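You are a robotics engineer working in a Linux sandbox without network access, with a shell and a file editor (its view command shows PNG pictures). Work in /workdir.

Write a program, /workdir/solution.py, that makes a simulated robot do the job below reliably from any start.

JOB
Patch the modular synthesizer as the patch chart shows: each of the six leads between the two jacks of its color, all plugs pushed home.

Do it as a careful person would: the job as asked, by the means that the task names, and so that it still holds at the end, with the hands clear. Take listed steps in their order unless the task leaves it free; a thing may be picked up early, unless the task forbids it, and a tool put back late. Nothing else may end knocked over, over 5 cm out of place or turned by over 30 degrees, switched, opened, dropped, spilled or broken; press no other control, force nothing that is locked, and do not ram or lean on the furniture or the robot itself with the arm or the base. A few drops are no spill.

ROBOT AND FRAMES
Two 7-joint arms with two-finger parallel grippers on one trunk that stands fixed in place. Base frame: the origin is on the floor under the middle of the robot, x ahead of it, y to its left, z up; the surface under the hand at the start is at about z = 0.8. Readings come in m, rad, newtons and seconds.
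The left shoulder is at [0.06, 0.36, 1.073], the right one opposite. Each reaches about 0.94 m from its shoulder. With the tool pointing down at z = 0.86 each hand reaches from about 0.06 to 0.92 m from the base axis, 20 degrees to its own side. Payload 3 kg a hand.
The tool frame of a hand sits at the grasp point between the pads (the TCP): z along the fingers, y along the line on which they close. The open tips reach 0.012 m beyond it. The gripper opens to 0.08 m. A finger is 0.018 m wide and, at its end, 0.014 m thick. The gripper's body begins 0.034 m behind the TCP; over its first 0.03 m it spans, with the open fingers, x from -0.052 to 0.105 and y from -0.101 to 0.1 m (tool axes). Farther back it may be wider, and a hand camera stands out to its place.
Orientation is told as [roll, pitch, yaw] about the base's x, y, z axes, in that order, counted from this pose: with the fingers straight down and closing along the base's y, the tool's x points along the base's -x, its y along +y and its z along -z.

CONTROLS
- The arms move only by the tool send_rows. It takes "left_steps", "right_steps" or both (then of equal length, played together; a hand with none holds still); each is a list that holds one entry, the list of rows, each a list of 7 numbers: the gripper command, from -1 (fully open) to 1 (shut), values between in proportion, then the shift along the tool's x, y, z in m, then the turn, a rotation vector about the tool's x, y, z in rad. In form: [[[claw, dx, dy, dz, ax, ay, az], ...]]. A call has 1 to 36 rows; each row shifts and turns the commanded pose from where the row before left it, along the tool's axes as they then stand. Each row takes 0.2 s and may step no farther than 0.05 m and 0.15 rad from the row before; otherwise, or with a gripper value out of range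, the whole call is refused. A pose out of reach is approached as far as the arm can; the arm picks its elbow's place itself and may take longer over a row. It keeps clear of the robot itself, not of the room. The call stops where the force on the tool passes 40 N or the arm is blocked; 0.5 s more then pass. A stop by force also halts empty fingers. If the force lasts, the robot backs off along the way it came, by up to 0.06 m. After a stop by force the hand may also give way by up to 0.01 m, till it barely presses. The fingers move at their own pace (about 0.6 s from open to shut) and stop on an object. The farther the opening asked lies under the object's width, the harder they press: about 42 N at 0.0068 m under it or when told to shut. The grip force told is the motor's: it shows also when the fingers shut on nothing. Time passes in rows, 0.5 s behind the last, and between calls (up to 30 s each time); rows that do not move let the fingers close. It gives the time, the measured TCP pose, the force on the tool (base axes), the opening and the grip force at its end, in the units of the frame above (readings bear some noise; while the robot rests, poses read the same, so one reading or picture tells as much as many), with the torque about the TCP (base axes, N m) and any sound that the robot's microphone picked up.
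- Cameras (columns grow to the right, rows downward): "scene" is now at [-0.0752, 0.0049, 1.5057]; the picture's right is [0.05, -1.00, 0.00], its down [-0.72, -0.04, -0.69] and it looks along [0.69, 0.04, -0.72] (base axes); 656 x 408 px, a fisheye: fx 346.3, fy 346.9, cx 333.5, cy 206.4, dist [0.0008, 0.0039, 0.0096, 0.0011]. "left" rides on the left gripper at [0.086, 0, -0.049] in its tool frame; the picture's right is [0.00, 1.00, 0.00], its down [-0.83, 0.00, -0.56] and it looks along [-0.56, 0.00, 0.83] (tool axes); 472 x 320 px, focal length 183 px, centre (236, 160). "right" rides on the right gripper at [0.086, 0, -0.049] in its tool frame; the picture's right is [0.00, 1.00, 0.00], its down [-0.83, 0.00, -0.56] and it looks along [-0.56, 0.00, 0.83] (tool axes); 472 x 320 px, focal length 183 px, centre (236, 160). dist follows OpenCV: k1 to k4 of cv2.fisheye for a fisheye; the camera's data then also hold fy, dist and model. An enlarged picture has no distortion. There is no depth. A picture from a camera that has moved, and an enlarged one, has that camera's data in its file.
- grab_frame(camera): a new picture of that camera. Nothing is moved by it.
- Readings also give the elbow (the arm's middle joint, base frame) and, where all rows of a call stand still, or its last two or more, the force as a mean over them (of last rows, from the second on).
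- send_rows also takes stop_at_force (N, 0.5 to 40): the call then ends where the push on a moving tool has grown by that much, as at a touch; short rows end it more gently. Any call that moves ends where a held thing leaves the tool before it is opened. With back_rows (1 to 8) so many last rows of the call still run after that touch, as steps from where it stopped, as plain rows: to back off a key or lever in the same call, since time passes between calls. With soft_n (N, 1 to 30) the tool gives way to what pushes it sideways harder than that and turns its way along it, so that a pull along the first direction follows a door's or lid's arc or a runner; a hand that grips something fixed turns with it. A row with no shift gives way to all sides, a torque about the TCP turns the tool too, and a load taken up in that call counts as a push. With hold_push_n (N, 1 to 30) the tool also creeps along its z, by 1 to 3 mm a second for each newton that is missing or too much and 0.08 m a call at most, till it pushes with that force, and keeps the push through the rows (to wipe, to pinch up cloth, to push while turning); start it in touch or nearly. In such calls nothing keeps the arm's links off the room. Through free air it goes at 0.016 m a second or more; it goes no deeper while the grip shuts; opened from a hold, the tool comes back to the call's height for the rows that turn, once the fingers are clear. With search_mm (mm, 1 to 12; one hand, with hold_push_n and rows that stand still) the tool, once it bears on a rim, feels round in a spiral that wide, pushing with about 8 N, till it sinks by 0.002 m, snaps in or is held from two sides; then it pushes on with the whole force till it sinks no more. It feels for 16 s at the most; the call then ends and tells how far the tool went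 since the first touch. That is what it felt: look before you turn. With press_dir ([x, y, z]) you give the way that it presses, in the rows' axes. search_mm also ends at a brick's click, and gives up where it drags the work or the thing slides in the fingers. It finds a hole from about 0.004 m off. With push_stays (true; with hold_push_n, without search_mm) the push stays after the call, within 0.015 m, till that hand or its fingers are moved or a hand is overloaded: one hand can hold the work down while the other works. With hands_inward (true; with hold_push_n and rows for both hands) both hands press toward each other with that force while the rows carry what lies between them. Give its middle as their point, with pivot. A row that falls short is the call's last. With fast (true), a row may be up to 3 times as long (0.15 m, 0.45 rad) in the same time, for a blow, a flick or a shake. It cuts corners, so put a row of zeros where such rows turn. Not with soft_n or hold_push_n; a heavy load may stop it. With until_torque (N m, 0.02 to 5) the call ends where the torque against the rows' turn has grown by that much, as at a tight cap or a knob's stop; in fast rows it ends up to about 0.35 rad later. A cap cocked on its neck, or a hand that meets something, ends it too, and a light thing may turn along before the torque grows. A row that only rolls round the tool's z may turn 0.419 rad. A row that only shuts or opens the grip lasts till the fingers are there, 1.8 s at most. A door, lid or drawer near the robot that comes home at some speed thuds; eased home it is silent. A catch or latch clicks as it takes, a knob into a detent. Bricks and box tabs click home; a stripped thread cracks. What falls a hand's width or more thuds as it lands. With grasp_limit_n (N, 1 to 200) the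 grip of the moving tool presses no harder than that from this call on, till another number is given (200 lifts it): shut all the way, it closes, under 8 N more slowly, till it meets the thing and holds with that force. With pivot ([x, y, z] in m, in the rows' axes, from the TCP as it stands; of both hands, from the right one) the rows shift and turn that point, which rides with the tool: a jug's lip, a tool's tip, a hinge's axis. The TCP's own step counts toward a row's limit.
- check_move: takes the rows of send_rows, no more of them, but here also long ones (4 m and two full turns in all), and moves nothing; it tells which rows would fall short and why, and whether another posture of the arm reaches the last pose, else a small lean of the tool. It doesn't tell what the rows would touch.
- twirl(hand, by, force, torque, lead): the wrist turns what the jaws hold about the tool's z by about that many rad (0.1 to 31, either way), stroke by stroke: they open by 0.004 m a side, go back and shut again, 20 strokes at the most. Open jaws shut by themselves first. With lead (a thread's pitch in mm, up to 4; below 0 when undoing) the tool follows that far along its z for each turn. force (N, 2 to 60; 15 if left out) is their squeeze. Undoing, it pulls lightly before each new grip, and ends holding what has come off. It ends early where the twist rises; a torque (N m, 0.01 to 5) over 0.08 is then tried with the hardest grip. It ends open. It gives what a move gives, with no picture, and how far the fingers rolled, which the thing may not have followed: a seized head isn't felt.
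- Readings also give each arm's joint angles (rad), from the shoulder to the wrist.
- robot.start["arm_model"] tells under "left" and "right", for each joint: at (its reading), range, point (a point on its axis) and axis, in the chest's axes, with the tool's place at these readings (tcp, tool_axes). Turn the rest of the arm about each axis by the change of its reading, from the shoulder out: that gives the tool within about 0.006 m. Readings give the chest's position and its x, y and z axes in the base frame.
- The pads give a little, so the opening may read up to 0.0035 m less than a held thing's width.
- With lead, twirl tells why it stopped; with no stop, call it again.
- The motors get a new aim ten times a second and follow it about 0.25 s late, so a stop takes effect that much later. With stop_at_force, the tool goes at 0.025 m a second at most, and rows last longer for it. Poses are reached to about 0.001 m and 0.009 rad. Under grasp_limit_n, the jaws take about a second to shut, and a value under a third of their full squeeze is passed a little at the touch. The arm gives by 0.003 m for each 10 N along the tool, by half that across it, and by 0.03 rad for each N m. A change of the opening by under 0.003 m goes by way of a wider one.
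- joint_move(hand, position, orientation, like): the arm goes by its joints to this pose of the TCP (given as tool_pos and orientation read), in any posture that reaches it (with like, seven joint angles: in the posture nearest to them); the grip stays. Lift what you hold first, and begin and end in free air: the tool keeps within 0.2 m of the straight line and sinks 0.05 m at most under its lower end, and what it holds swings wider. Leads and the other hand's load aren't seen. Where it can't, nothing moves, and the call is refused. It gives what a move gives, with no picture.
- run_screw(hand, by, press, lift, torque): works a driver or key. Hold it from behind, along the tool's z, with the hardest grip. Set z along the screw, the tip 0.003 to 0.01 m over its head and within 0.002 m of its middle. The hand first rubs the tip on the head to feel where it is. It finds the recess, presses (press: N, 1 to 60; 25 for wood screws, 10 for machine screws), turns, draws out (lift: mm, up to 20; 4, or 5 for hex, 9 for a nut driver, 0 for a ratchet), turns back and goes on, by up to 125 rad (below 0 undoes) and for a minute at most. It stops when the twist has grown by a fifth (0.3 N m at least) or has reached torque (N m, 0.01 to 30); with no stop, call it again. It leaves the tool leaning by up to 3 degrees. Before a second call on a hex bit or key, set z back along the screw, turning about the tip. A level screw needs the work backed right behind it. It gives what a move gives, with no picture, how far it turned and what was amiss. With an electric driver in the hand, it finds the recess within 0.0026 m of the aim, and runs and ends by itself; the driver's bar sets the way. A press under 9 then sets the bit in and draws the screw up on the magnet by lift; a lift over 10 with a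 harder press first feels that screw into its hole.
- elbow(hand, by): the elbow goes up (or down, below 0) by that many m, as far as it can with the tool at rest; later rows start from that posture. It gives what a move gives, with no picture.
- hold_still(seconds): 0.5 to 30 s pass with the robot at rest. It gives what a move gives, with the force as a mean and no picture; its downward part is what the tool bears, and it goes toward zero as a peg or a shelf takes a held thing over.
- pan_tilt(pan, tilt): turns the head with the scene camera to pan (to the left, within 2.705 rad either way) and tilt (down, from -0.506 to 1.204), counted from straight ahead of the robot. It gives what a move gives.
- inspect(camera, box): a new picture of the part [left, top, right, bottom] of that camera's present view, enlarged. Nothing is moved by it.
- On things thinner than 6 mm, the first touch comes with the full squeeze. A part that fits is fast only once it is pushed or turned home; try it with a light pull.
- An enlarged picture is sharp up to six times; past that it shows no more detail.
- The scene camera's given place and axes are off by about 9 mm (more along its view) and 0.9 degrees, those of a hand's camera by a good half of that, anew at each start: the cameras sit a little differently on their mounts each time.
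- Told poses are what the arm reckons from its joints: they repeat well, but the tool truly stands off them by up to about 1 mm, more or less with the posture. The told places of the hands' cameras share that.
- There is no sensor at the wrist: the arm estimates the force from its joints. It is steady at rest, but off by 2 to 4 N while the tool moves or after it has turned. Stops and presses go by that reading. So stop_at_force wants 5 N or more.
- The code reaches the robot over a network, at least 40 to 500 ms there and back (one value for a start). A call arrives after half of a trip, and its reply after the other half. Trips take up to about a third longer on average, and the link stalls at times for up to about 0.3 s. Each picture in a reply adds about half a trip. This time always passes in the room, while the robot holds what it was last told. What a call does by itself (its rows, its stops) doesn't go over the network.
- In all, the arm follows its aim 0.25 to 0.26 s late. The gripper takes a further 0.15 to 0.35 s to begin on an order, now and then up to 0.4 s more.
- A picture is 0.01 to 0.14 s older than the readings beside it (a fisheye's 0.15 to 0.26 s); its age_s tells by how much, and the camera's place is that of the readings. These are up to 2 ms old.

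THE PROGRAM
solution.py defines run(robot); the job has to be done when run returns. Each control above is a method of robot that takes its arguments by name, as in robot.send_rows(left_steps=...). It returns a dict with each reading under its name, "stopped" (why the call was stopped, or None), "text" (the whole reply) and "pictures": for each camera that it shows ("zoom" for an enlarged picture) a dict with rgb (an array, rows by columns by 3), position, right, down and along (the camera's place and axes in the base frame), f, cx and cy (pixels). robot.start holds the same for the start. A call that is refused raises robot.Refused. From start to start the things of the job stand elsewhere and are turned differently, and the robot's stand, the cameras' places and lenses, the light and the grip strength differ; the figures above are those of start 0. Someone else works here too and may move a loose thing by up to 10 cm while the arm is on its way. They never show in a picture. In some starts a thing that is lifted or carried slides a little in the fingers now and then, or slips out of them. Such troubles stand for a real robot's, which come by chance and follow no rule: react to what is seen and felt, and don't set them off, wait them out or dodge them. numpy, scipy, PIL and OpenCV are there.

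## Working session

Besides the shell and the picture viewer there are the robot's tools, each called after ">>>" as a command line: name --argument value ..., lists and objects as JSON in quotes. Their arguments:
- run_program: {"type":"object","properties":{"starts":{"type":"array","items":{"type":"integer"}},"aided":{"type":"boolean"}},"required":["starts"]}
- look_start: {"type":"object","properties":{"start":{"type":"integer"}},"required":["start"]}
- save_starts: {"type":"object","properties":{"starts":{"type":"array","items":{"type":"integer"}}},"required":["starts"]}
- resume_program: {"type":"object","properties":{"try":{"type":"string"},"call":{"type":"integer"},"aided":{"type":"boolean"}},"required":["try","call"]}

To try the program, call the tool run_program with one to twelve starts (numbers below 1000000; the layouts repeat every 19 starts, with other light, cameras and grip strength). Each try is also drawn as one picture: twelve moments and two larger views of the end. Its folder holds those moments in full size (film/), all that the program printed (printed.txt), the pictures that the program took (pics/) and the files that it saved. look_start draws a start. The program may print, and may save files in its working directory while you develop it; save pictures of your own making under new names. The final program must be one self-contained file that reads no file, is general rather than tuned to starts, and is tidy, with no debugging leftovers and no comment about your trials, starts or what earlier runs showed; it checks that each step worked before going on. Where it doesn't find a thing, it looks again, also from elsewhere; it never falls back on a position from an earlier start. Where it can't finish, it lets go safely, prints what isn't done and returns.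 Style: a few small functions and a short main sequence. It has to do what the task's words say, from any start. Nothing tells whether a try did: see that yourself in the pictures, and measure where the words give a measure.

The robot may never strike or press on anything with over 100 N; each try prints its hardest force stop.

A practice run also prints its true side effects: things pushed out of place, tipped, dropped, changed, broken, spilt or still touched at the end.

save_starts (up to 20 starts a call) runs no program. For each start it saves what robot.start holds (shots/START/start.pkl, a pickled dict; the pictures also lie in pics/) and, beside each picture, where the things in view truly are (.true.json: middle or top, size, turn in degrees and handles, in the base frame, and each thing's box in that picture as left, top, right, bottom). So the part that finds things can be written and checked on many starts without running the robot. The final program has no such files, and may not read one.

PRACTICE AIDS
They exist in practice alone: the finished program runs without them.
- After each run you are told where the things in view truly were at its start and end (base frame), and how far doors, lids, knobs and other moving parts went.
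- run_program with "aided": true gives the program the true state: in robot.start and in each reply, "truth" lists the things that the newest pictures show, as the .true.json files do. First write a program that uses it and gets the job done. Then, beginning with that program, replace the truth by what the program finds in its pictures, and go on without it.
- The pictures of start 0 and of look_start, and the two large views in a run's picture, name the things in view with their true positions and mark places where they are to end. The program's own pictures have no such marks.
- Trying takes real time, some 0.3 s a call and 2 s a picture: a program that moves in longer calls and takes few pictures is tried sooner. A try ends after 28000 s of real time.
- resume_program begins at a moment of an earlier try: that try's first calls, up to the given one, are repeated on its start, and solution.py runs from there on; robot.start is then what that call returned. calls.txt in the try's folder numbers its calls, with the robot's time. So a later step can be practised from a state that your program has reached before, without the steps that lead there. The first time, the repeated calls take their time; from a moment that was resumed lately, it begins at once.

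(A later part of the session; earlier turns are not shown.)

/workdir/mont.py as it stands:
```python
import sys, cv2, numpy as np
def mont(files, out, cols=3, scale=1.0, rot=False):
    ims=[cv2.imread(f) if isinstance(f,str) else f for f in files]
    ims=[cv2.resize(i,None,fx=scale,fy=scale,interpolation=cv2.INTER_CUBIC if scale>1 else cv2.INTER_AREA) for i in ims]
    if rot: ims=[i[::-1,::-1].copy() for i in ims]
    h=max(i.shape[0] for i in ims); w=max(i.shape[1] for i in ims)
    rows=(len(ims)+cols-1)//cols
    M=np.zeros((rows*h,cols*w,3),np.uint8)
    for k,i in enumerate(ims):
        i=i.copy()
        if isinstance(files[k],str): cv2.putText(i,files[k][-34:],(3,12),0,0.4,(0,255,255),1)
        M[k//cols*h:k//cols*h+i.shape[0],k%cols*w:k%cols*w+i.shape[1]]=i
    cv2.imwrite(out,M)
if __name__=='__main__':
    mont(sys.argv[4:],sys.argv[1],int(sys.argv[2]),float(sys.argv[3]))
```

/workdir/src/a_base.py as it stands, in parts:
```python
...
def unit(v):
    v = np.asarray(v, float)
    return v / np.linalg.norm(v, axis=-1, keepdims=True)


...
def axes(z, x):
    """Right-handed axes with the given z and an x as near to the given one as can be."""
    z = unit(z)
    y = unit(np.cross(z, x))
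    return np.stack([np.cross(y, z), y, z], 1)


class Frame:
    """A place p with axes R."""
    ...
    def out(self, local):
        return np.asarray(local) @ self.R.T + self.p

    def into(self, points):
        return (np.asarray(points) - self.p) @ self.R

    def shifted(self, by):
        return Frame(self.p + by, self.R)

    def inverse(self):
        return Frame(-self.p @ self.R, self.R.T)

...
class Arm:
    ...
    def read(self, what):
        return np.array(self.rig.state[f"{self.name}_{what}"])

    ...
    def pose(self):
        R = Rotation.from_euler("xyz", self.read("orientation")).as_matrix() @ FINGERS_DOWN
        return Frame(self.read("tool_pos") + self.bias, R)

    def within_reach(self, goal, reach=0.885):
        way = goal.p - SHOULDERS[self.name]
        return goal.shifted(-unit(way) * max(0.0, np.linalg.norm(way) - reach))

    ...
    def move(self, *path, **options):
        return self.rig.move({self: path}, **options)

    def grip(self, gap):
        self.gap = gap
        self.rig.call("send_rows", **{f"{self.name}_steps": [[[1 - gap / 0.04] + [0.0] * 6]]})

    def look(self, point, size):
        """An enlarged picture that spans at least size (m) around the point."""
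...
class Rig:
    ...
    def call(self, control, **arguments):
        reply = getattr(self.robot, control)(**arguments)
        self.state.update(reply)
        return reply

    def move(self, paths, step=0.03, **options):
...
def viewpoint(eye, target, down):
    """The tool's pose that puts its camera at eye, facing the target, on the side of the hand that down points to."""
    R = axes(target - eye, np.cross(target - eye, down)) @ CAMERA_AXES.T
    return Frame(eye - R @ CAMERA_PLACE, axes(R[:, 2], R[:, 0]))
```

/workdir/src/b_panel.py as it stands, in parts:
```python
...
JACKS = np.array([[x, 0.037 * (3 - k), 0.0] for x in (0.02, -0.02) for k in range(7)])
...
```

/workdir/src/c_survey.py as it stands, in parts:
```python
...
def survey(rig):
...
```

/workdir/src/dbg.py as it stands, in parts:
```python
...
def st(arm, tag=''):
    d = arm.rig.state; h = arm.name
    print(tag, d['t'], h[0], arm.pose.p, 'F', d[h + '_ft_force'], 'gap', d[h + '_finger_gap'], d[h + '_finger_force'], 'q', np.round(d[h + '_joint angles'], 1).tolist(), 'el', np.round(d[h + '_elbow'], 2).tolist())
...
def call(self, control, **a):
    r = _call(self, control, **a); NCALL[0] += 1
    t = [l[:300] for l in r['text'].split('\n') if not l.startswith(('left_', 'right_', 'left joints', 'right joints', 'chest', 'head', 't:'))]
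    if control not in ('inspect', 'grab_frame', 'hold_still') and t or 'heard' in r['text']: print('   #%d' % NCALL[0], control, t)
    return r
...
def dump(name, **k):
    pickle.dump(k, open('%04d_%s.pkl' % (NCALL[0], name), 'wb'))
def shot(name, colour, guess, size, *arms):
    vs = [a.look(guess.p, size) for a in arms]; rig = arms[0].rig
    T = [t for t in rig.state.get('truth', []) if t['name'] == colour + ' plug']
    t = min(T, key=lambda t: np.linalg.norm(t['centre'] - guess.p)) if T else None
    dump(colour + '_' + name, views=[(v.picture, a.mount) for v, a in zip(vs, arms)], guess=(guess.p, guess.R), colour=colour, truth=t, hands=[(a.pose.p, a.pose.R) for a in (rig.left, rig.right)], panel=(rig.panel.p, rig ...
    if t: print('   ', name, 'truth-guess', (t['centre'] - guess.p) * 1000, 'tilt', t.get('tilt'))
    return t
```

```bash
cd /workdir && grep -v "stops so far: ., the hardest at 40 N'\]" runs/013_start6/printed.txt | head -48 | cut -c1-260
```

```text
panel score 0.6991754
panel [ 0.6915 -0.392   0.8397] 0.040938644418618234 mounts [  2.8499   4.4732   0.2876  -3.09    -1.2343 -10.9207] [-0.0989 -0.0441  3.3161 -7.0264 11.9835  0.7681]
  resid [(14, 0.17), (14, 0.21), (14, 0.47), (14, 0.05), (14, 0.57), (8, 0.28), (14, 0.14), (14, 0.81), (14, 0.3), (7, 0.59), (14, 0.54), (9, 0.35), (14, 0.61)]
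===== orange
    table truth-guess [0. 0. 0.] tilt 90
picked 82.8 l [0.6918 0.1056 0.8125] F [-1.6, 1.6, -0.4] gap 0.0109 28.6 q [0.1, 0.8, 0.3, 1.7, -0.3, 0.7, -1.1] el [0.33, 0.3, 1.25]
station 89.3 l [ 0.6993 -0.0998  1.1294] F [-2.8, 3.5, -0.7] gap 0.0107 29.3 q [0.0, 0.6, 0.7, 1.4, 0.4, 0.8, -1.2] el [0.3, 0.3, 1.29]
 89.3 r [ 0.5836 -0.2263  0.9498] F [-2.3, -1.7, -1.3] gap 0.0601 0.1 q [1.8, 0.9, -1.4, 2.4, 2.1, 0.4, -1.2] el [0.07, -0.1, 1.26]
swing [[0.704, -0.19, 0.932], [0.704, -0.19, 0.932], [0.704, -0.19, 0.932], [0.704, -0.19, 0.932], [0.704, -0.19, 0.932], [0.704, -0.19, 0.932], [0.704, -0.19, 0.932], [0.704, -0.19, 0.932], [0.704, -0.19, 0.932], [0.704, -0.19, 0.932], [0.704, -0.19, 0.932], 
    hang0 truth-guess [0.7233 1.3454 2.2535] tilt 3
    hang1 truth-guess [ 1.  0. -1.] tilt 2
took 116.0 r [ 0.7022 -0.1894  0.9404] F [-5.2, -1.6, -1.1] gap 0.0109 28.8 q [1.5, 1.0, -1.2, 2.0, 1.9, 0.4, -1.0] el [0.16, -0.09, 1.22]
    held truth-guess [ 4.8042  0.3391 -1.3993] tilt 3
   #90 send_rows ['left hand out of reach, approached as far as the arm can: row 2 (row 2: the arm would meet the other arm; short by 0.017 m and 0.0 rad)']
   SHORT by [-0.0426 -0.3144 -0.034 ] 119.3 r [ 0.6719 -0.1912  0.9386] F [-2.6, -0.6, -0.9] gap 0.0109 28.9 q [1.6, 1.0, -1.2, 2.1, 2.0, 0.4, -1.0] el [0.14, -0.09, 1.23]
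   SHORT by [-0.0444 -0.2192 -0.1636] 119.3 l [ 0.6797 -0.0805  1.1063] F [-3.9, 0.8, -0.5] gap 0.0107 29.0 q [-0.1, 0.6, 0.7, 1.5, 0.4, 0.7, -1.3] el [0.28, 0.32, 1.31]
front 119.3 r [ 0.6719 -0.1912  0.9386] F [-2.6, -0.6, -0.9] gap 0.0109 28.9 q [1.6, 1.0, -1.2, 2.1, 2.0, 0.4, -1.0] el [0.14, -0.09, 1.23]
 119.3 l [ 0.6797 -0.0805  1.1063] F [-3.9, 0.8, -0.5] gap 0.0107 29.0 q [-0.1, 0.6, 0.7, 1.5, 0.4, 0.7, -1.3] el [0.28, 0.32, 1.31]
   #91 send_rows ["stopped in row 27 (right hand): the force on the tool changed by as much as was asked; the commanded pose now lies on the row's line, as far along as the tool got"]
   SHORT by [-0.0028 -0.1955 -0.0314] 125.3 r [ 0.672  -0.3085  0.921 ] F [-0.6, 6.0, 4.2] gap 0.0109 29.1 q [1.4, 1.0, -1.3, 2.2, 2.2, 0.6, -1.4] el [0.18, -0.1, 1.23]
   #92 send_rows ['heard: thud', 'stopped in row 8 (left hand): the held thing left the tool; the commanded pose is now the measured one']
   SHORT by [-0.002  -0.1626 -0.0301] 127.4 r [ 0.6712 -0.3414  0.9127] F [-1.3, -0.3, -1.8] gap 0.0109 28.5 q [1.4, 1.0, -1.3, 2.2, 2.2, 0.6, -1.4] el [0.2, -0.1, 1.23]
hover 127.4 r [ 0.6712 -0.3414  0.9127] F [-1.3, -0.3, -1.8] gap 0.0109 28.5 q [1.4, 1.0, -1.3, 2.2, 2.2, 0.6, -1.4] el [0.2, -0.1, 1.23]
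 127.4 l [ 0.6786 -0.083   1.1036] F [-3.3, 0.5, -1.9] gap 0.0 22.3 q [-0.0, 0.6, 0.7, 1.5, 0.4, 0.7, -1.3] el [0.28, 0.32, 1.31]
    front truth-guess [-0.0151  0.1029  0.6928] tilt 3
   #98 send_rows ["stopped in row 5 (right hand): the force on the tool changed by as much as was asked; the commanded pose now lies on the row's line, as far along as the tool got"]
   SHORT by [-0.001  -0.0074 -0.0082] 133.1 r [ 0.6702 -0.4966  0.8745] F [-4.5, 5.2, 0.4] gap 0.0109 28.8 q [1.0, 1.1, -1.3, 2.2, 2.3, 0.9, -1.7] el [0.28, -0.16, 1.2]
   #99 send_rows ['the right tool went since the first touch: [-0.0013, 0.0013, -0.0004]']
push 0.0144 152.2 r [ 0.6654 -0.4985  0.8597] F [-7.1, 0.7, 25.3] gap 0.0109 29.3 q [1.0, 1.1, -1.2, 2.2, 2.3, 0.9, -1.8] el [0.29, -0.17, 1.2]
out 157.8 r [ 0.5815 -0.5324  0.9137] F [-0.5, -0.6, -1.5] gap 0.0169 0.1 q [1.1, 0.9, -1.4, 2.5, 2.1, 1.0, -1.8] el [0.25, -0.17, 1.26]
    seated truth-guess [-113.0385  -28.2781   50.7535] tilt 21
   #110 send_rows ['heard: thud, thud']
offer 164.6 l [ 0.575  -0.372   0.9345] F [-3.1, 1.1, -1.6] gap 0.0 22.6 q [0.5, 1.3, 0.9, 1.0, 0.6, 0.4, -1.3] el [0.32, 0.16, 1.1]
 164.6 r [ 0.5496 -0.3979  0.9892] F [0.7, -2.6, 0.2] gap 0.0239 0.0 q [1.2, 0.9, -1.6, 2.1, 1.0, 1.7, -0.8] el [0.23, -0.17, 1.28]
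    offer truth-guess [ -53.6636  -70.4732 -934.0309] tilt 90
   #115 send_rows ["stopped in row 17 (right hand): the force on the tool changed by as much as was asked (hand on the other arm); the commanded pose now lies on the row's line, as far along as the tool got"]
   SHORT by [-0.0165 -0.0549 -0.8975] 173.2 r [ 0.5462 -0.4024  0.9169] F [0.8, 0.5, 1.9] gap 0.0239 0.0 q [0.0, 0.2, -0.2, 2.2, 0.4, 1.0, -0.4] el [0.2, -0.37, 1.37]
handed 174.4 r [ 0.5461 -0.4027  0.9172] F [0.3, 1.7, 0.9] gap 0.0 22.3 q [0.0, 0.2, -0.2, 2.2, 0.4, 1.0, -0.4] el [0.2, -0.37, 1.37]
    handed truth-guess [ -16.2801  -54.4552 -897.4738] tilt 90
   #124 send_rows ['right hand out of reach, approached as far as the arm can: row 24 (row 24: the arm is stretched; short by 0.018 m and 0.017 rad)']
   SHORT by [ 0.0334 -0.0198  0.1825] 188.9 r [ 0.3511 -0.4588  1.5667] F [0.4, 3.7, -1.3] gap 0.0 22.1 q [-0.1, 0.0, -0.4, 0.5, 0.2, 2.5, -0.3] el [0.14, -0.4, 1.39]
above 188.9 r [ 0.3511 -0.4588  1.5667] F [0.4, 3.7, -1.3] gap 0.0 22.1 q [-0.1, 0.0, -0.4, 0.5, 0.2, 2.5, -0.3] el [0.14, -0.4, 1.39]
 190.4 l [ 0.6845 -0.2555  0.948 ] F [-3.1, 1.2, -1.4] gap 0.0299 0.0 q [0.4, 1.1, 0.6, 0.9, 0.2, 0.7, -1.1] el [0.33, 0.19, 1.14]
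   #128 send_rows ['right hand out of reach, approached as far as the arm can: row 1 (row 1: the arm is stretched; short by 0.005 m and 0.0 rad)']
   SHORT by [ 0.0323 -0.0203  0.0812] 192.6 r [ 0.3522 -0.4583  1.566 ] F [-1.0, 0.8, 0.5] gap 0.0 22.6 q [-0.1, 0.0, -0.4, 0.5, 0.2, 2.5, -0.3] el [0.14, -0.4, 1.39]
hover 192.6 r [ 0.3522 -0.4583  1.566 ] F [-1.0, 0.8, 0.5] gap 0.0 22.6 q [-0.1, 0.0, -0.4, 0.5, 0.2, 2.5, -0.3] el [0.14, -0.4, 1.39]
 192.6 l [ 0.6839 -0.2556  0.9476] F [-2.9, 0.3, -3.8] gap 0.0299 0.1 q [0.4, 1.1, 0.6, 0.9, 0.2, 0.6, -1.1] el [0.33, 0.19, 1.14]
    back truth-guess [ -86.1081  -54.8783 -760.3992] tilt 90
```

```bash
cd /workdir && cat > pv.py <<'E'
import sys,glob
from mont import mont
# usage: pv.py run cols scale from_call to_call [from to ...]
r=glob.glob('/workdir/runs/'+sys.argv[1])[0]
a=list(map(int,sys.argv[4:]))
fs=[f for f in glob.glob(r+'/pics/*.png') if any(lo<=int(f.split('/')[-1].split('_')[0])<=hi for lo,hi in zip(a[::2],a[1::2]))]
fs.sort(key=lambda f:int(f.split('/')[-1].split('_')[0]))
mont(fs,'/workdir/my/a.png',int(sys.argv[2]),float(sys.argv[3]),True); print(len(fs))
E
python3 pv.py 013_start0 5 0.8 207 236 289 318
```

```text
15
```

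View /workdir/my/a.png

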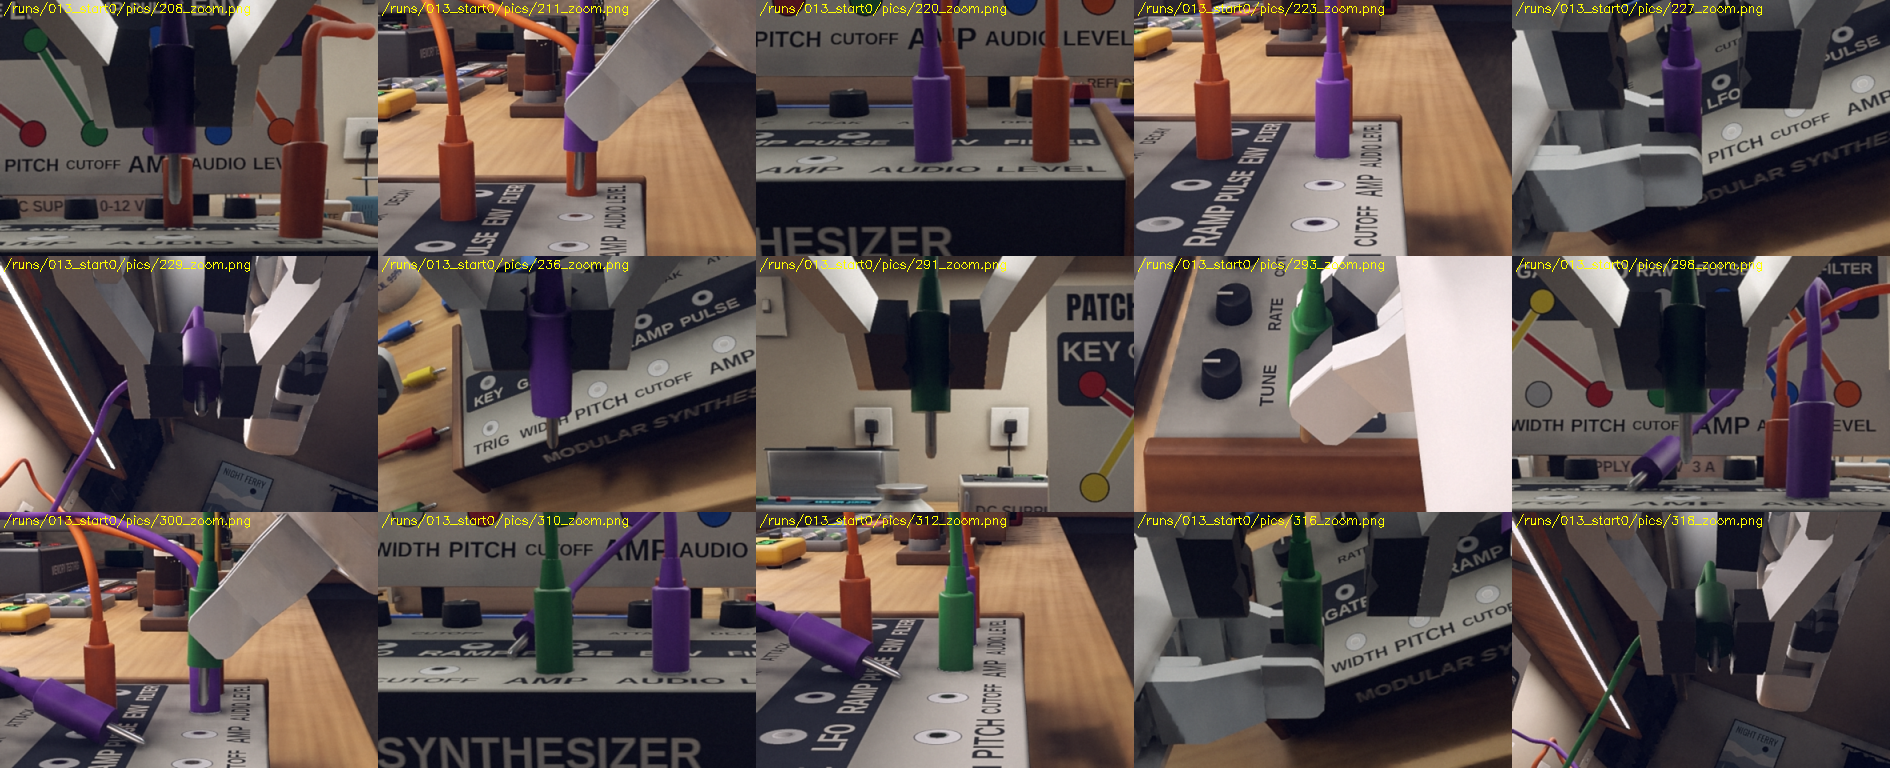

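```bash
cd /workdir && python3 pv.py 013_start0 5 0.8 238 272 328 360
```

```text
19
```

View /workdir/my/a.png

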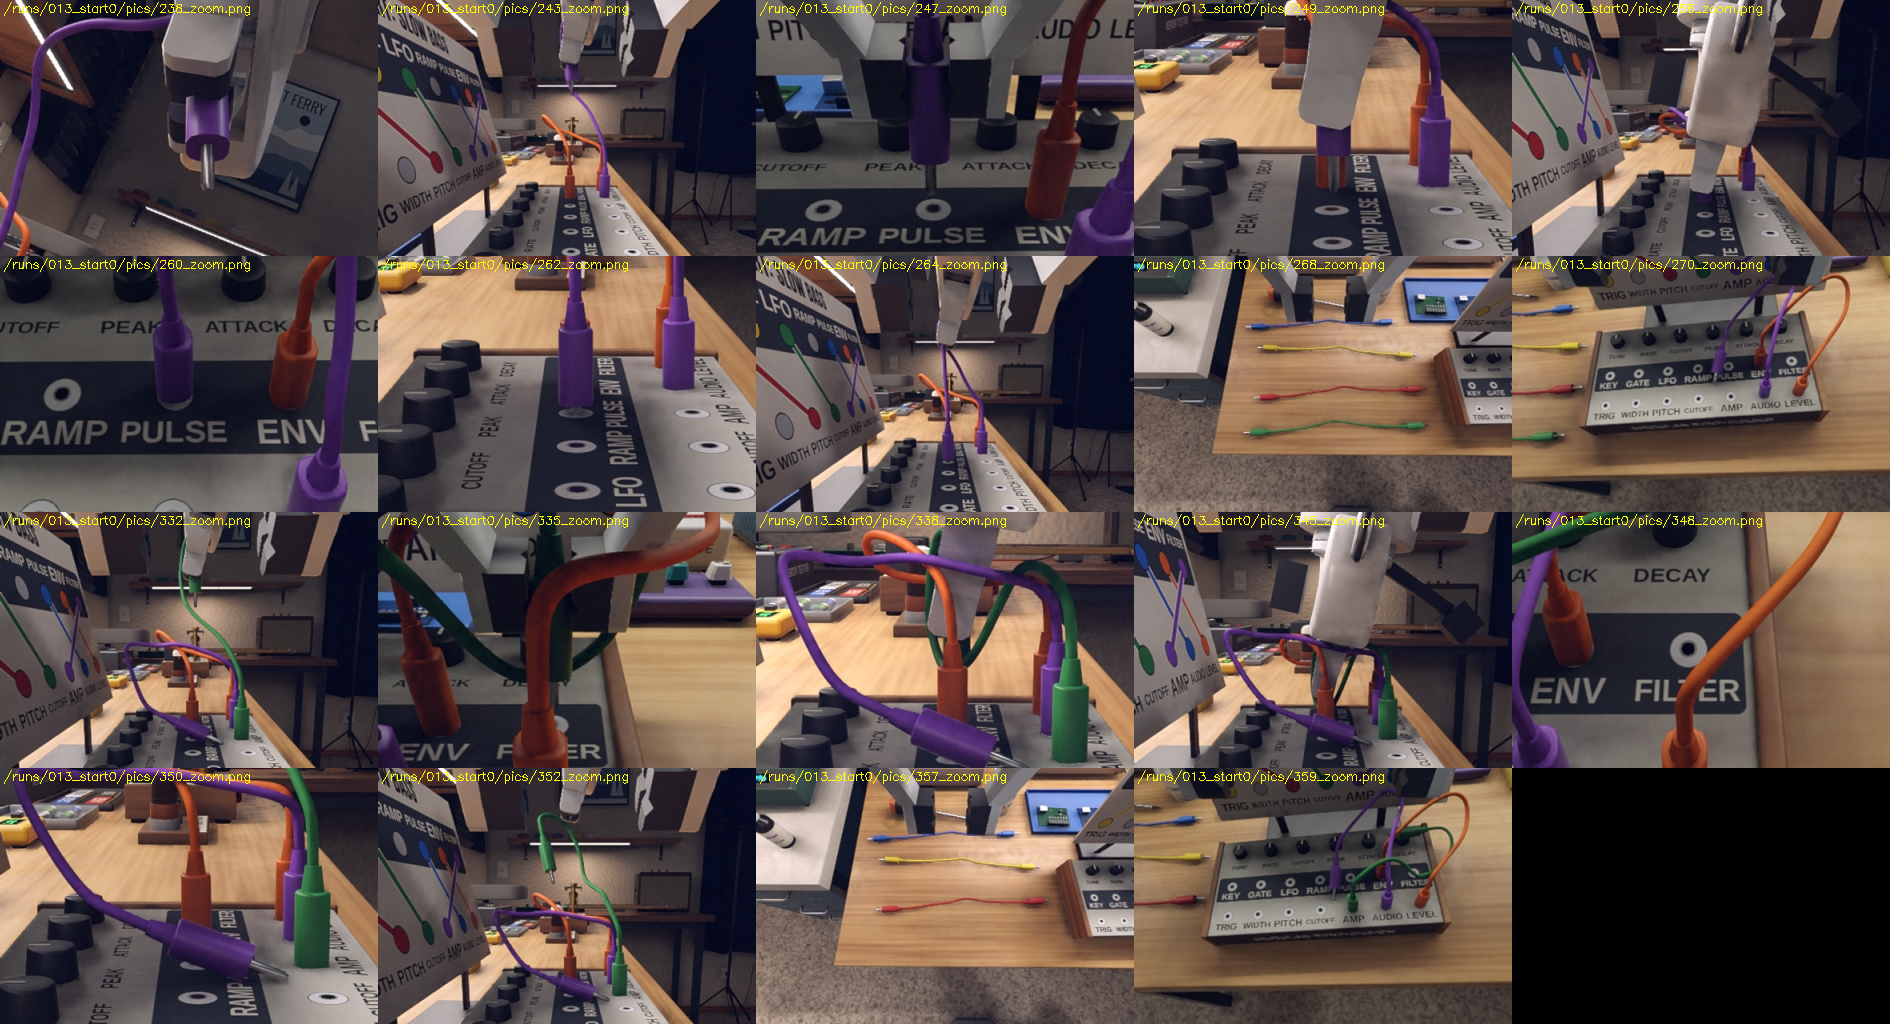

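```bash
cd /workdir && python3 - <<'E'
s=open('src/dbg.py').read()
s=s.replace("'head', 't:'))]","'head', 't:', 'stops so far'))]").replace("l[:300]","l[:150]")
open('src/dbg.py','w').write(s)
E
cat > src/t2.py <<'E'
def run(robot):
    rig = Rig(robot); L, R = rig.left, rig.right
    panel = rig.panel = survey(rig); U, V = panel.x, panel.y
    b = lambda k: panel.out(JACKS[k - 1]); f = lambda k: panel.out(JACKS[k + 6])
    leads = [('purple', b(7), f(5)), ('orange', f(7), b(6)), ('green', f(6), b(5)), ('yellow', b(2), f(1)), ('red', f(3), b(1))]
    def lean(th): return axes(-Z * np.cos(th) + U * np.sin(th), -U)
    def hpose(g): return axes(-V * np.cos(g) - Z * np.sin(g), V * np.sin(g) - Z * np.cos(g))
    DOWN = axes(-Z, -U); HP = hpose(np.radians(45))
    def over(jack, held, du, h): return Frame(jack + U * du + Z * (h + 0.0245), DOWN) @ held.inverse()
    def seen(arm, t, held):
        p = arm.pose.into(t['centre']); p[1] = 0; assert np.linalg.norm(p - held.p) < 0.02; return Frame(p, held.R)
    def insert(n, tag, jack, held):
        R.move(over(jack, held, 0, 0.008), step=0.005, stop_at_force=12); st(R, 'hover'); st(L)
        held = seen(R, shot(tag, n, R.pose @ held, 0.07, R, L), held)
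        R.move(over(jack, held, 0, 0.002)); R.move(over(jack, held, 0, -0.008), step=0.002, stop_at_force=8)
        depth = lambda: (jack - (R.pose @ held).out(Z * 0.0245))[2]
        if depth() < 0.004:
            rig.call('send_rows', right_steps=[[[1] + [0] * 6] * 3], hold_push_n=14, search_mm=4, press_dir=held.z.tolist()); R.aim = R.pose
        R.move(R.aim.shifted(-Z * (0.022 - (jack - (R.aim @ held).out(Z * 0.0245))[2])), step=0.003); st(R, 'push %.4f' % depth())
        R.move(R.aim.shifted(Z * 0.007)); R.grip(0.017)
    for n, jack, back in leads:
        print('=====', n)
        L.gap = 0.0175; R.gap = 0.06
        mid = np.array([0.68, panel.p[1] + 0.36, 0.8])
        rig.move({L: [viewpoint(mid + [-0.1, 0, 0.32], mid, -X)], R: [viewpoint(panel.out([-0.14, -0.03, 0.3]), panel.p, -X)]})
        dump(n + '_over', view=(L.look(mid, 0.5).picture, L.mount), truth=rig.state['truth'], panel=(panel.p, panel.R))
        dump(n + '_panel', view=(R.look(panel.p, 0.3).picture, R.mount), panel=(panel.p, panel.R))
        for attempt in range(3):
            B, A = sorted([np.array(t['centre']) for t in rig.state['truth'] if t['name'] == n + ' plug'], key=lambda p: p[1])
            a = unit(A - B); plug = Frame(A, axes(a, Z))
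            g = Frame(A + a * 0.009 + Z * 0.0068, axes(-Z, a))
            L.move(g.shifted(Z * 0.2), g.shifted(Z * 0.05))
            t = shot('table', n, plug, 0.1, L)
            if np.linalg.norm(t['centre'] - A) < 0.002: break
        L.move(g, step=0.01); L.grip(0); st(L, 'picked'); inH = g.inverse() @ plug
        station = panel.out([0.02, 0.22, 0.09])
        Hs = Frame(station + V * 0.09 + Z * 0.2, HP)
        rig.move({L: [g.shifted([0, -0.03, 0.12]), g.shifted([0, -0.12, 0.3]), Hs], R: [R.aim, R.aim.shifted([-0.1, 0, 0]), Frame(station - U * 0.13 - V * 0.02 + Z * 0.02, lean(np.radians(45)))]}); st(L, 'station'); st(R)
        t = shot('hang0', n, Frame(station, DOWN), 0.14, R, L)
        R.move(Frame(t['centre'] - U * 0.05, lean(np.radians(45))))
        t = shot('hang1', n, Frame(t['centre'], DOWN), 0.08, R, L)
        c = np.array(t['centre'])
        G = Frame(c + Z * 0.009 - U * 0.004, lean(np.pi / 4)); held = G.inverse() @ Frame(c, DOWN)
        R.move(G.shifted(-U * 0.03), G, step=0.01); R.grip(0); st(R, 'took')
        L.move(Frame(c + V * 0.16 + Z * 0.15, HP), Frame(c + V * 0.2 + Z * 0.06, HP))
        held = seen(R, shot('held', n, R.pose @ held, 0.07, R, L), held)
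        du = -0.09 - panel.into(jack)[0]
        Hh = lambda du, h: L.within_reach(Frame(jack + U * du + V * 0.2 + Z * (0.09 + h), HP))
        dv = V * ((G.p - jack) @ V)
        assert rig.move({R: [over(jack, held, du, 0.06).shifted(dv), over(jack, held, du, 0.06), over(jack, held, du + 0.03, 0.03)],
                  L: [L.aim.shifted(U * (-0.09 - panel.into(c)[0])), Hh(du, 0.06), Hh(du + 0.03, 0.01)]}); st(R, 'front'); st(L)
        held = seen(R, shot('before', n, R.pose @ held, 0.07, R, L), held)
        rig.move({R: [over(jack, held, 0, 0.02)], L: [Hh(-0.04, 0.01)]}, step=0.005, stop_at_force=12)
        insert(n, 'front', jack, held)
        R.move(Frame(R.aim.out([0, 0, -0.04]), R.aim.R), step=0.01); R.move(R.aim.shifted(U * (du + 0.01) - V * 0.03 + Z * 0.03)); st(R, 'out')
        shot('seated', n, Frame(jack + Z * 0.0105, DOWN), 0.08, R, L)
        a = unit(panel.R @ [-0.35, 0.35, -0.85])
        H = L.within_reach(Frame(jack + panel.R @ [du - 0.01, 0.16 + du * 0.7, 0.1], axes(a, V)) @ inH.inverse(), 0.91); plug = H @ inH; c = plug.p
        th = np.radians(12); side = H.R[:, 1] * np.sign(-H.R[0, 1]); RI = axes(a * np.cos(th) - side * np.sin(th), side)
        G = Frame(c - a * 0.0155, RI); R.gap = 0.024; pre = Frame(G.out([0.04, 0, -0.03]), RI)
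        assert rig.move({L: [H], R: [pre.shifted(-U * 0.03 - V * 0.1 + Z * 0.03)]}); R.move(pre); st(L, 'offer'); st(R)
        t = shot('offer', n, L.pose @ inH, 0.08, R, L); assert np.linalg.norm(t['centre'] - c) < 0.02; c = np.array(t['centre']); G = Frame(c - a * 0.0155, RI); held = G.inverse() @ Frame(c, axes(a, side))
        R.move(Frame(G.out([0.015, 0, -0.002]), RI), G, step=0.005, stop_at_force=10); R.grip(0); st(R, 'handed')
        L.grip(0.03); L.move(Frame(H.out([0.0, 0, -0.06]), H.R))
        du = -0.09 - panel.into(back)[0]
        Hv = L.within_reach(Frame(back + panel.R @ [du + 0.02, 0.2, 0.13], HP))
        rig.move({L: [L.aim.shifted(V * 0.1 + Z * 0.05), Frame(L.aim.p + V * 0.1 + Z * 0.05, HP)], R: [R.aim, over(back, held, du, 0.10)]}); L.move(Hv)
        held = seen(R, shot('handed', n, R.pose @ held, 0.07, R, L), held)
        R.move(over(back, held, 0, 0.12)); st(R, 'above'); st(L)
        L.look(back + Z * 0.08, 0.25)
        R.move(over(back, held, 0, 0.05), step=0.005, stop_at_force=12)
        L.look(back + Z * 0.08, 0.2); R.look(back + Z * 0.04, 0.2)
        insert(n, 'back', back, held)
        L.look(back + Z * 0.06, 0.2); R.look(back + Z * 0.02, 0.2)
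        R.move(R.aim.shifted(Z * 0.012 - U * 0.025), R.aim.shifted(Z * 0.04 - U * 0.06), step=0.005, stop_at_force=6)
        L.look(back + Z * 0.06, 0.2)
        R.move(R.aim.shifted(Z * 0.06 - U * 0.05), step=0.005, stop_at_force=6); st(R, 'up')
        shot('after', n, Frame(back + Z * 0.0105, DOWN), 0.25, R, L)
        rig.move({L: [L.aim.shifted(V * 0.1 + Z * 0.1)], R: [R.aim.shifted(Z * 0.08)]})
    R.move(viewpoint(panel.out([-0.14, -0.03, 0.3]), panel.p, -X))
    dump('end_panel', view=(R.look(panel.p, 0.3).picture, R.mount), panel=(panel.p, panel.R))
    print(' ' * 1500)
E
cat src/a_base.py src/b_panel.py src/dbg.py src/c_survey.py src/t2.py > solution.py
```

```text
(no output)
```

>>> run_program --starts '[0,6,2]' --aided true

```text
start 0: the program ran to its end; ended at 731 s after 536 calls; force stops 2, the hardest at 44 N; side effects: msyn red a on the floor; msyn red b on the floor; msyn yellow a on the floor; msyn yellow b on the floor; picture: runs/014_start0/film.png
truly, at the start (base frame, m): green patch lead middle [0.599, 0.134, 0.803]; green plug middle [0.587, 0.273, 0.806], turned -177.0 degrees; green plug middle [0.6, -0.006, 0.806], turned -177.0 degrees; orange patch lead middle [0.628, 0.136, 0.803]; orange plug middle [0.617, 0.275, 0.806], turned -177.0 degrees; orange plug middle [0.63, -0.003, 0.806], turned -177.0 degrees; red patch lead middle [0.664, 0.124, 0.803]; red plug middle [0.65, 0.263, 0.806], turned -176.0 degrees; red plug middle [0.667, -0.016, 0.806], turned -176.0 degrees; purple patch lead middle [0.712, 0.122, 0.803]; purple plug middle [0.705, 0.261, 0.806], turned -179.0 degrees; purple plug middle [0.709, -0.018, 0.806], turned -179.0 degrees; yellow patch lead middle [0.752, 0.129, 0.803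]; yellow plug middle [0.754, 0.268, 0.806], turned 177.0 degrees; yellow plug middle [0.74, -0.01, 0.806], turned 177.0 degrees; blue patch lead middle [0.817, 0.161, 0.803]
truly, at the end (base frame, m): green patch lead middle [0.644, -0.288, 0.909]; green plug middle [0.644, -0.244, 0.851], turned -179.0 degrees; green plug middle [0.602, -0.279, 0.851], turned 173.0 degrees; orange patch lead middle [0.643, -0.327, 0.903]; orange plug middle [0.642, -0.281, 0.851], turned -178.0 degrees; orange plug middle [0.599, -0.316, 0.851], turned 175.0 degrees; red patch lead middle [0.364, -0.089, 0.006]; red plug middle [0.269, -0.043, 0.006], turned 175.0 degrees; red plug middle [0.501, -0.102, 0.01], turned -55.0 degrees; purple patch lead middle [0.62, -0.264, 0.87]; purple plug middle [0.609, -0.188, 0.848], turned 170.0 degrees; purple plug middle [0.639, -0.318, 0.851], turned -171.0 degrees; yellow patch lead middle [0.419, -0.156, 0.006]; yellow plug middle [0.32, -0.165, 0.006], turned -161.0 degrees; yellow plug middle [0.534, -0.079, 0.007], turned 22.0 degrees; blue patch lead middle [0.817, 0.161, 0.803]
 as t"]
   SHORT by [ 0.0015  0.0006 -0.0065] 689.7 r [ 0.6614 -0.097   0.8805] F [2.9, 0.0, -0.3] gap 0.0105 41.9 q [-1.7, -1.1, 1.9, 1.9, 1.3, 1.0, -0.3] el [0.16, -0.07, 1.19]
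   #517 send_rows ['the right tool went since the first touch: [-0.0003, -0.001, -0.0001]']
   SHORT by [-0.0023  0.0003 -0.015 ] 709.0 r [ 0.6637 -0.098   0.875 ] F [2.9, -2.4, 36.5] gap 0.0108 41.5 q [-1.7, -1.1, 1.9, 1.9, 1.3, 0.9, -0.3] el [0.17, -0.07, 1.19]
push 0.0069 709.0 r [ 0.6637 -0.098   0.875 ] F [2.9, -2.4, 36.5] gap 0.0108 41.5 q [-1.7, -1.1, 1.9, 1.9, 1.3, 0.9, -0.3] el [0.17, -0.07, 1.19]
   #521 hold_still ['heard: thud, thud']
   SHORT by [ 0.0022 -0.0006  0.0176] 718.2 r [ 0.6015 -0.0987  0.9044] F [0.7, 0.0, -0.3] gap 0.0168 0.1 q [-1.4, -1.0, 1.8, 2.1, 1.2, 0.9, -0.3] el [0.11, -0.07, 1.22]
up 723.4 r [ 0.5513 -0.0998  0.9636] F [0.5, -0.1, -0.8] gap 0.0168 0.0 q [-1.2, -1.0, 1.6, 2.2, 1.1, 1.0, -0.2] el [0.05, -0.09, 1.25]
    after truth-guess [-162.314    -5.6029 -841.9543] tilt 100

start 6: the program crashed; ended at 472 s after 365 calls; force stops 2, the hardest at 40 N; side effects: msyn yellow a is still touched; picture: runs/014_start6/film.png
truly, at the start (base frame, m): green patch lead middle [0.635, -0.05, 0.803]; green plug middle [0.634, 0.089, 0.806], turned 178.0 degrees; green plug middle [0.625, -0.189, 0.806], turned 178.0 degrees; orange patch lead middle [0.691, -0.044, 0.803]; orange plug middle [0.691, 0.096, 0.806], turned 178.0 degrees; orange plug middle [0.68, -0.183, 0.806], turned 178.0 degrees; red patch lead middle [0.731, -0.038, 0.803]; red plug middle [0.722, 0.102, 0.806], turned -178.0 degrees; red plug middle [0.73, -0.177, 0.806], turned -178.0 degrees; purple patch lead middle [0.765, 0.004, 0.803]; purple plug middle [0.762, 0.144, 0.806], turned 179.0 degrees; purple plug middle [0.759, -0.135, 0.806], turned 179.0 degrees; yellow patch lead middle [0.8, -0.028, 0.803]; yellow plug middle [0.798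, 0.112, 0.806], turned 179.0 degrees; yellow plug middle [0.792, -0.167, 0.806], turned 179.0 degrees; blue patch lead middle [0.86, 0.002, 0.803]
truly, at the end (base frame, m): green patch lead middle [0.655, -0.498, 0.892]; green plug middle [0.676, -0.432, 0.851], turned 177.0 degrees; green plug middle [0.634, -0.47, 0.848], turned 143.0 degrees; orange patch lead middle [0.663, -0.518, 0.898]; orange plug middle [0.672, -0.468, 0.851], turned 173.0 degrees; orange plug middle [0.628, -0.501, 0.851], turned 179.0 degrees; red patch lead middle [0.731, -0.038, 0.803]; red plug middle [0.722, 0.102, 0.806], turned -178.0 degrees; red plug middle [0.73, -0.177, 0.806], turned -178.0 degrees; purple patch lead middle [0.629, -0.463, 0.849]; purple plug middle [0.601, -0.435, 0.742], turned -99.0 degrees; purple plug middle [0.668, -0.505, 0.851], turned -174.0 degrees; yellow patch lead middle [0.796, -0.076, 0.874]; yellow plug middle [0.784, 0.041, 0.88], turned 178.0 degrees; yellow plug middle [0.788, -0.197, 0.809], turned 178.0 degrees; blue patch lead middle [0.86, 0.002, 0.803]
 [0. 0. 0.] tilt 90
picked 452.5 l [0.7977 0.1222 0.8118] F [0.5, 1.7, 3.9] gap 0.0109 29.1 q [0.2, 1.1, 0.2, 1.1, -0.2, 1.0, -1.2] el [0.37, 0.29, 1.15]
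   #349 send_rows ['left hand out of reach, approached as far as the arm can: row 8 (row 8: the arm is stretched; short by 0.008 m and 0.0 rad)']
   SHORT by [-0.097  -0.1397  0.1285] 455.9 l [0.7962 0.0582 1.001 ] F [-1.0, 0.7, -1.7] gap 0.0109 28.8 q [0.3, 1.1, 0.2, 0.5, -0.2, 1.5, -1.2] el [0.36, 0.24, 1.14]
   SHORT by [-0.0125  0.2229 -0.129 ] 455.9 r [ 0.5862 -0.4196  1.0785] F [1.6, -0.2, 0.7] gap 0.0595 0.1 q [-1.4, 1.1, 1.8, 1.9, -0.9, 1.7, 0.5] el [0.18, -0.62, 1.23]
station 455.9 l [0.7962 0.0582 1.001 ] F [-1.0, 0.7, -1.7] gap 0.0109 28.8 q [0.3, 1.1, 0.2, 0.5, -0.2, 1.5, -1.2] el [0.36, 0.24, 1.14]
 455.9 r [ 0.5862 -0.4196  1.0785] F [1.6, -0.2, 0.7] gap 0.0595 0.1 q [-1.4, 1.1, 1.8, 1.9, -0.9, 1.7, 0.5] el [0.18, -0.62, 1.23]
    hang0 truth-guess [  89.2056   23.511  -113.4817] tilt 50
   #354 send_rows ['stopped in row 14 (right hand): the force on the tool passed its limit at 40 N (the readings are from after the stop); the commanded pose is now the m']
   SHORT by [ 0.0069  0.012  -0.0108] 461.8 r [ 0.7351 -0.162   0.8268] F [-3.4, 0.4, 0.1] gap 0.0595 0.0 q [-0.8, 1.3, 1.2, 1.9, -2.2, 0.9, 1.4] el [0.34, -0.52, 1.12]
    hang1 truth-guess [ 0. -1.  1.] tilt 47
   #359 send_rows ['stopped in row 5 (right hand): the force on the tool passed its limit at 40 N (the readings are from after the stop); the commanded pose is now the me']
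   SHORT by [ 0.0295  0.0016 -0.0034] 465.6 r [ 0.7585 -0.1508  0.8294] F [-1.4, 0.3, 0.0] gap 0.0595 0.1 q [-0.7, 1.3, 1.2, 1.8, -2.2, 0.9, 1.4] el [0.35, -0.5, 1.12]
took 467.0 r [ 0.7589 -0.1511  0.8301] F [-3.2, 0.9, -2.1] gap 0.0 21.9 q [-0.7, 1.3, 1.2, 1.8, -2.2, 0.9, 1.4] el [0.35, -0.5, 1.11]
    held truth-guess [ 25.179  -46.3638 -12.0826] tilt 71
Traceback (most recent call last):
  File "solution.py", line 355, in run
    held = seen(R, shot('held', n, R.pose @ held, 0.07, R, L), held)
  File "solution.py", line 320, in seen
    p = arm.pose.into(t['centre']); p[1] = 0; assert np.linalg.norm(p - held.p) < 0.02; return Frame(p, held.R)
                                                     ^^^^^^^^^^^^^^^^^^^^^^^^^^^^^^^^^
AssertionError

start 2: the program crashed; ended at 144 s after 97 calls; force stops 1, the hardest at 40 N; side effects: msyn purple a is still touched; picture: runs/014_start2/film.png
truly, at the start (base frame, m): green patch lead middle [0.555, 0.186, 0.803]; green plug middle [0.547, 0.325, 0.806], turned -179.0 degrees; green plug middle [0.553, 0.046, 0.806], turned -179.0 degrees; orange patch lead middle [0.593, 0.179, 0.803]; orange plug middle [0.588, 0.318, 0.806], turned 180.0 degrees; orange plug middle [0.588, 0.039, 0.806], turned 180.0 degrees; red patch lead middle [0.629, 0.185, 0.803]; red plug middle [0.624, 0.324, 0.806], turned 180.0 degrees; red plug middle [0.624, 0.045, 0.806], turned 180.0 degrees; purple patch lead middle [0.665, 0.179, 0.803]; purple plug middle [0.66, 0.318, 0.806], turned 180.0 degrees; purple plug middle [0.66, 0.039, 0.806], turned 180.0 degrees; yellow patch lead middle [0.696, 0.16, 0.803]; yellow plug middle [0.694, 0.299, 0.806], turned 179.0 degrees; yellow plug middle [0.688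, 0.02, 0.806], turned 179.0 degrees; blue patch lead middle [0.752, 0.22, 0.803]
truly, at the end (base frame, m): green patch lead middle [0.555, 0.186, 0.803]; green plug middle [0.547, 0.325, 0.806], turned -179.0 degrees; green plug middle [0.553, 0.046, 0.806], turned -179.0 degrees; orange patch lead middle [0.593, 0.179, 0.803]; orange plug middle [0.588, 0.318, 0.806], turned 180.0 degrees; orange plug middle [0.588, 0.039, 0.806], turned 180.0 degrees; red patch lead middle [0.629, 0.185, 0.803]; red plug middle [0.624, 0.324, 0.806], turned 180.0 degrees; red plug middle [0.624, 0.045, 0.806], turned 180.0 degrees; purple patch lead middle [0.573, -0.226, 0.952]; purple plug middle [0.541, -0.121, 0.943], turned 178.0 degrees; purple plug middle [0.591, -0.281, 0.851], turned -178.0 degrees; yellow patch lead middle [0.696, 0.16, 0.803]; yellow plug middle [0.694, 0.299, 0.806], turned 179.0 degrees; yellow plug middle [0.688, 0.02, 0.806], turned 179.0 degrees; blue patch lead middle [0.752, 0.22, 0.803]
944 ] F [0.1, 0.5, 0.4] gap 0.011 36.2 q [0.6, 0.5, 0.0, 1.9, -1.3, 0.5, 1.9] el [0.23, -0.23, 1.32]
    held truth-guess [ 3.8987 -1.9713 -1.0066] tilt 4
front 116.7 r [ 0.502  -0.2706  0.9052] F [0.2, 0.6, -1.8] gap 0.011 35.5 q [-1.5, 0.9, 1.6, 2.8, -2.3, 0.9, 1.8] el [0.15, -0.61, 1.26]
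 116.7 l [ 0.5297 -0.073   0.9422] F [-3.6, 0.2, 2.0] gap 0.0106 35.3 q [0.1, 0.4, 0.6, 2.1, 1.1, 0.5, -1.9] el [0.24, 0.29, 1.34]
    before truth-guess [ 0.0612 -2.7023 -0.2924] tilt 4
hover 125.0 r [ 0.5818 -0.2788  0.8828] F [0.9, 0.1, 0.1] gap 0.0108 35.8 q [-1.3, 1.0, 1.4, 2.5, -2.3, 0.9, 1.8] el [0.21, -0.6, 1.24]
 125.0 l [ 0.5699 -0.077   0.9408] F [-0.3, 1.0, 1.1] gap 0.0106 35.6 q [0.2, 0.5, 0.5, 1.9, 0.9, 0.6, -1.9] el [0.26, 0.29, 1.32]
    front truth-guess [ 0.3829 -1.5237  0.2934] tilt 4
   #88 send_rows ['heard: snap']
push 0.0139 132.4 r [ 0.5818 -0.278   0.861 ] F [2.6, -0.3, 25.3] gap 0.0108 35.9 q [-1.3, 1.0, 1.3, 2.5, -2.4, 0.9, 1.8] el [0.22, -0.6, 1.22]
   #92 send_rows ["right hand out of reach, approached as far as the arm can: row 4 (row 4: the arm would meet the robot's body; short by 0.014 m and 0.0 rad)"]
   SHORT by [-0.011  -0.0035  0.0034] 139.0 r [ 0.4631 -0.2935  0.9148] F [0.0, -0.4, 0.0] gap 0.0167 0.2 q [-1.8, 0.9, 1.7, 2.9, -2.3, 0.9, 1.8] el [0.09, -0.61, 1.27]
out 139.0 r [ 0.4631 -0.2935  0.9148] F [0.0, -0.4, 0.0] gap 0.0167 0.2 q [-1.8, 0.9, 1.7, 2.9, -2.3, 0.9, 1.8] el [0.09, -0.61, 1.27]
    seated truth-guess [ 0.0631 -1.4214  0.0458] tilt 1
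   #97 send_rows ["right hand out of reach, approached as far as the arm can: row 3 (row 3: the arm would meet the robot's body; short by 0.012 m and 0.105 rad)"]
   SHORT by [-0.0624 -0.0658 -0.0042] 143.7 l [ 0.54   -0.1105  0.9391] F [0.6, 1.9, 0.7] gap 0.0106 36.0 q [0.1, 0.5, 0.6, 1.9, 1.1, 0.6, -1.9] el [0.27, 0.29, 1.31]
   SHORT by [-0.0411  0.0001  0.0808] 143.7 r [ 0.4511 -0.2932  0.9385] F [-0.7, 0.1, 0.3] gap 0.0238 0.1 q [-2.0, 0.6, 2.0, 2.8, -1.8, 0.4, 1.6] el [0.06, -0.52, 1.36]
Traceback (most recent call last):
  File "solution.py", line 370, in run
    assert rig.move({L: [H], R: [pre.shifted(-U * 0.03 - V * 0.1 + Z * 0.03)]}); R.move(pre); st(L, 'offer'); st(R)
           ~~~~~~~~^^^^^^^^^^^^^^^^^^^^^^^^^^^^^^^^^^^^^^^^^^^^^^^^^^^^^^^^^^^^
AssertionError
```

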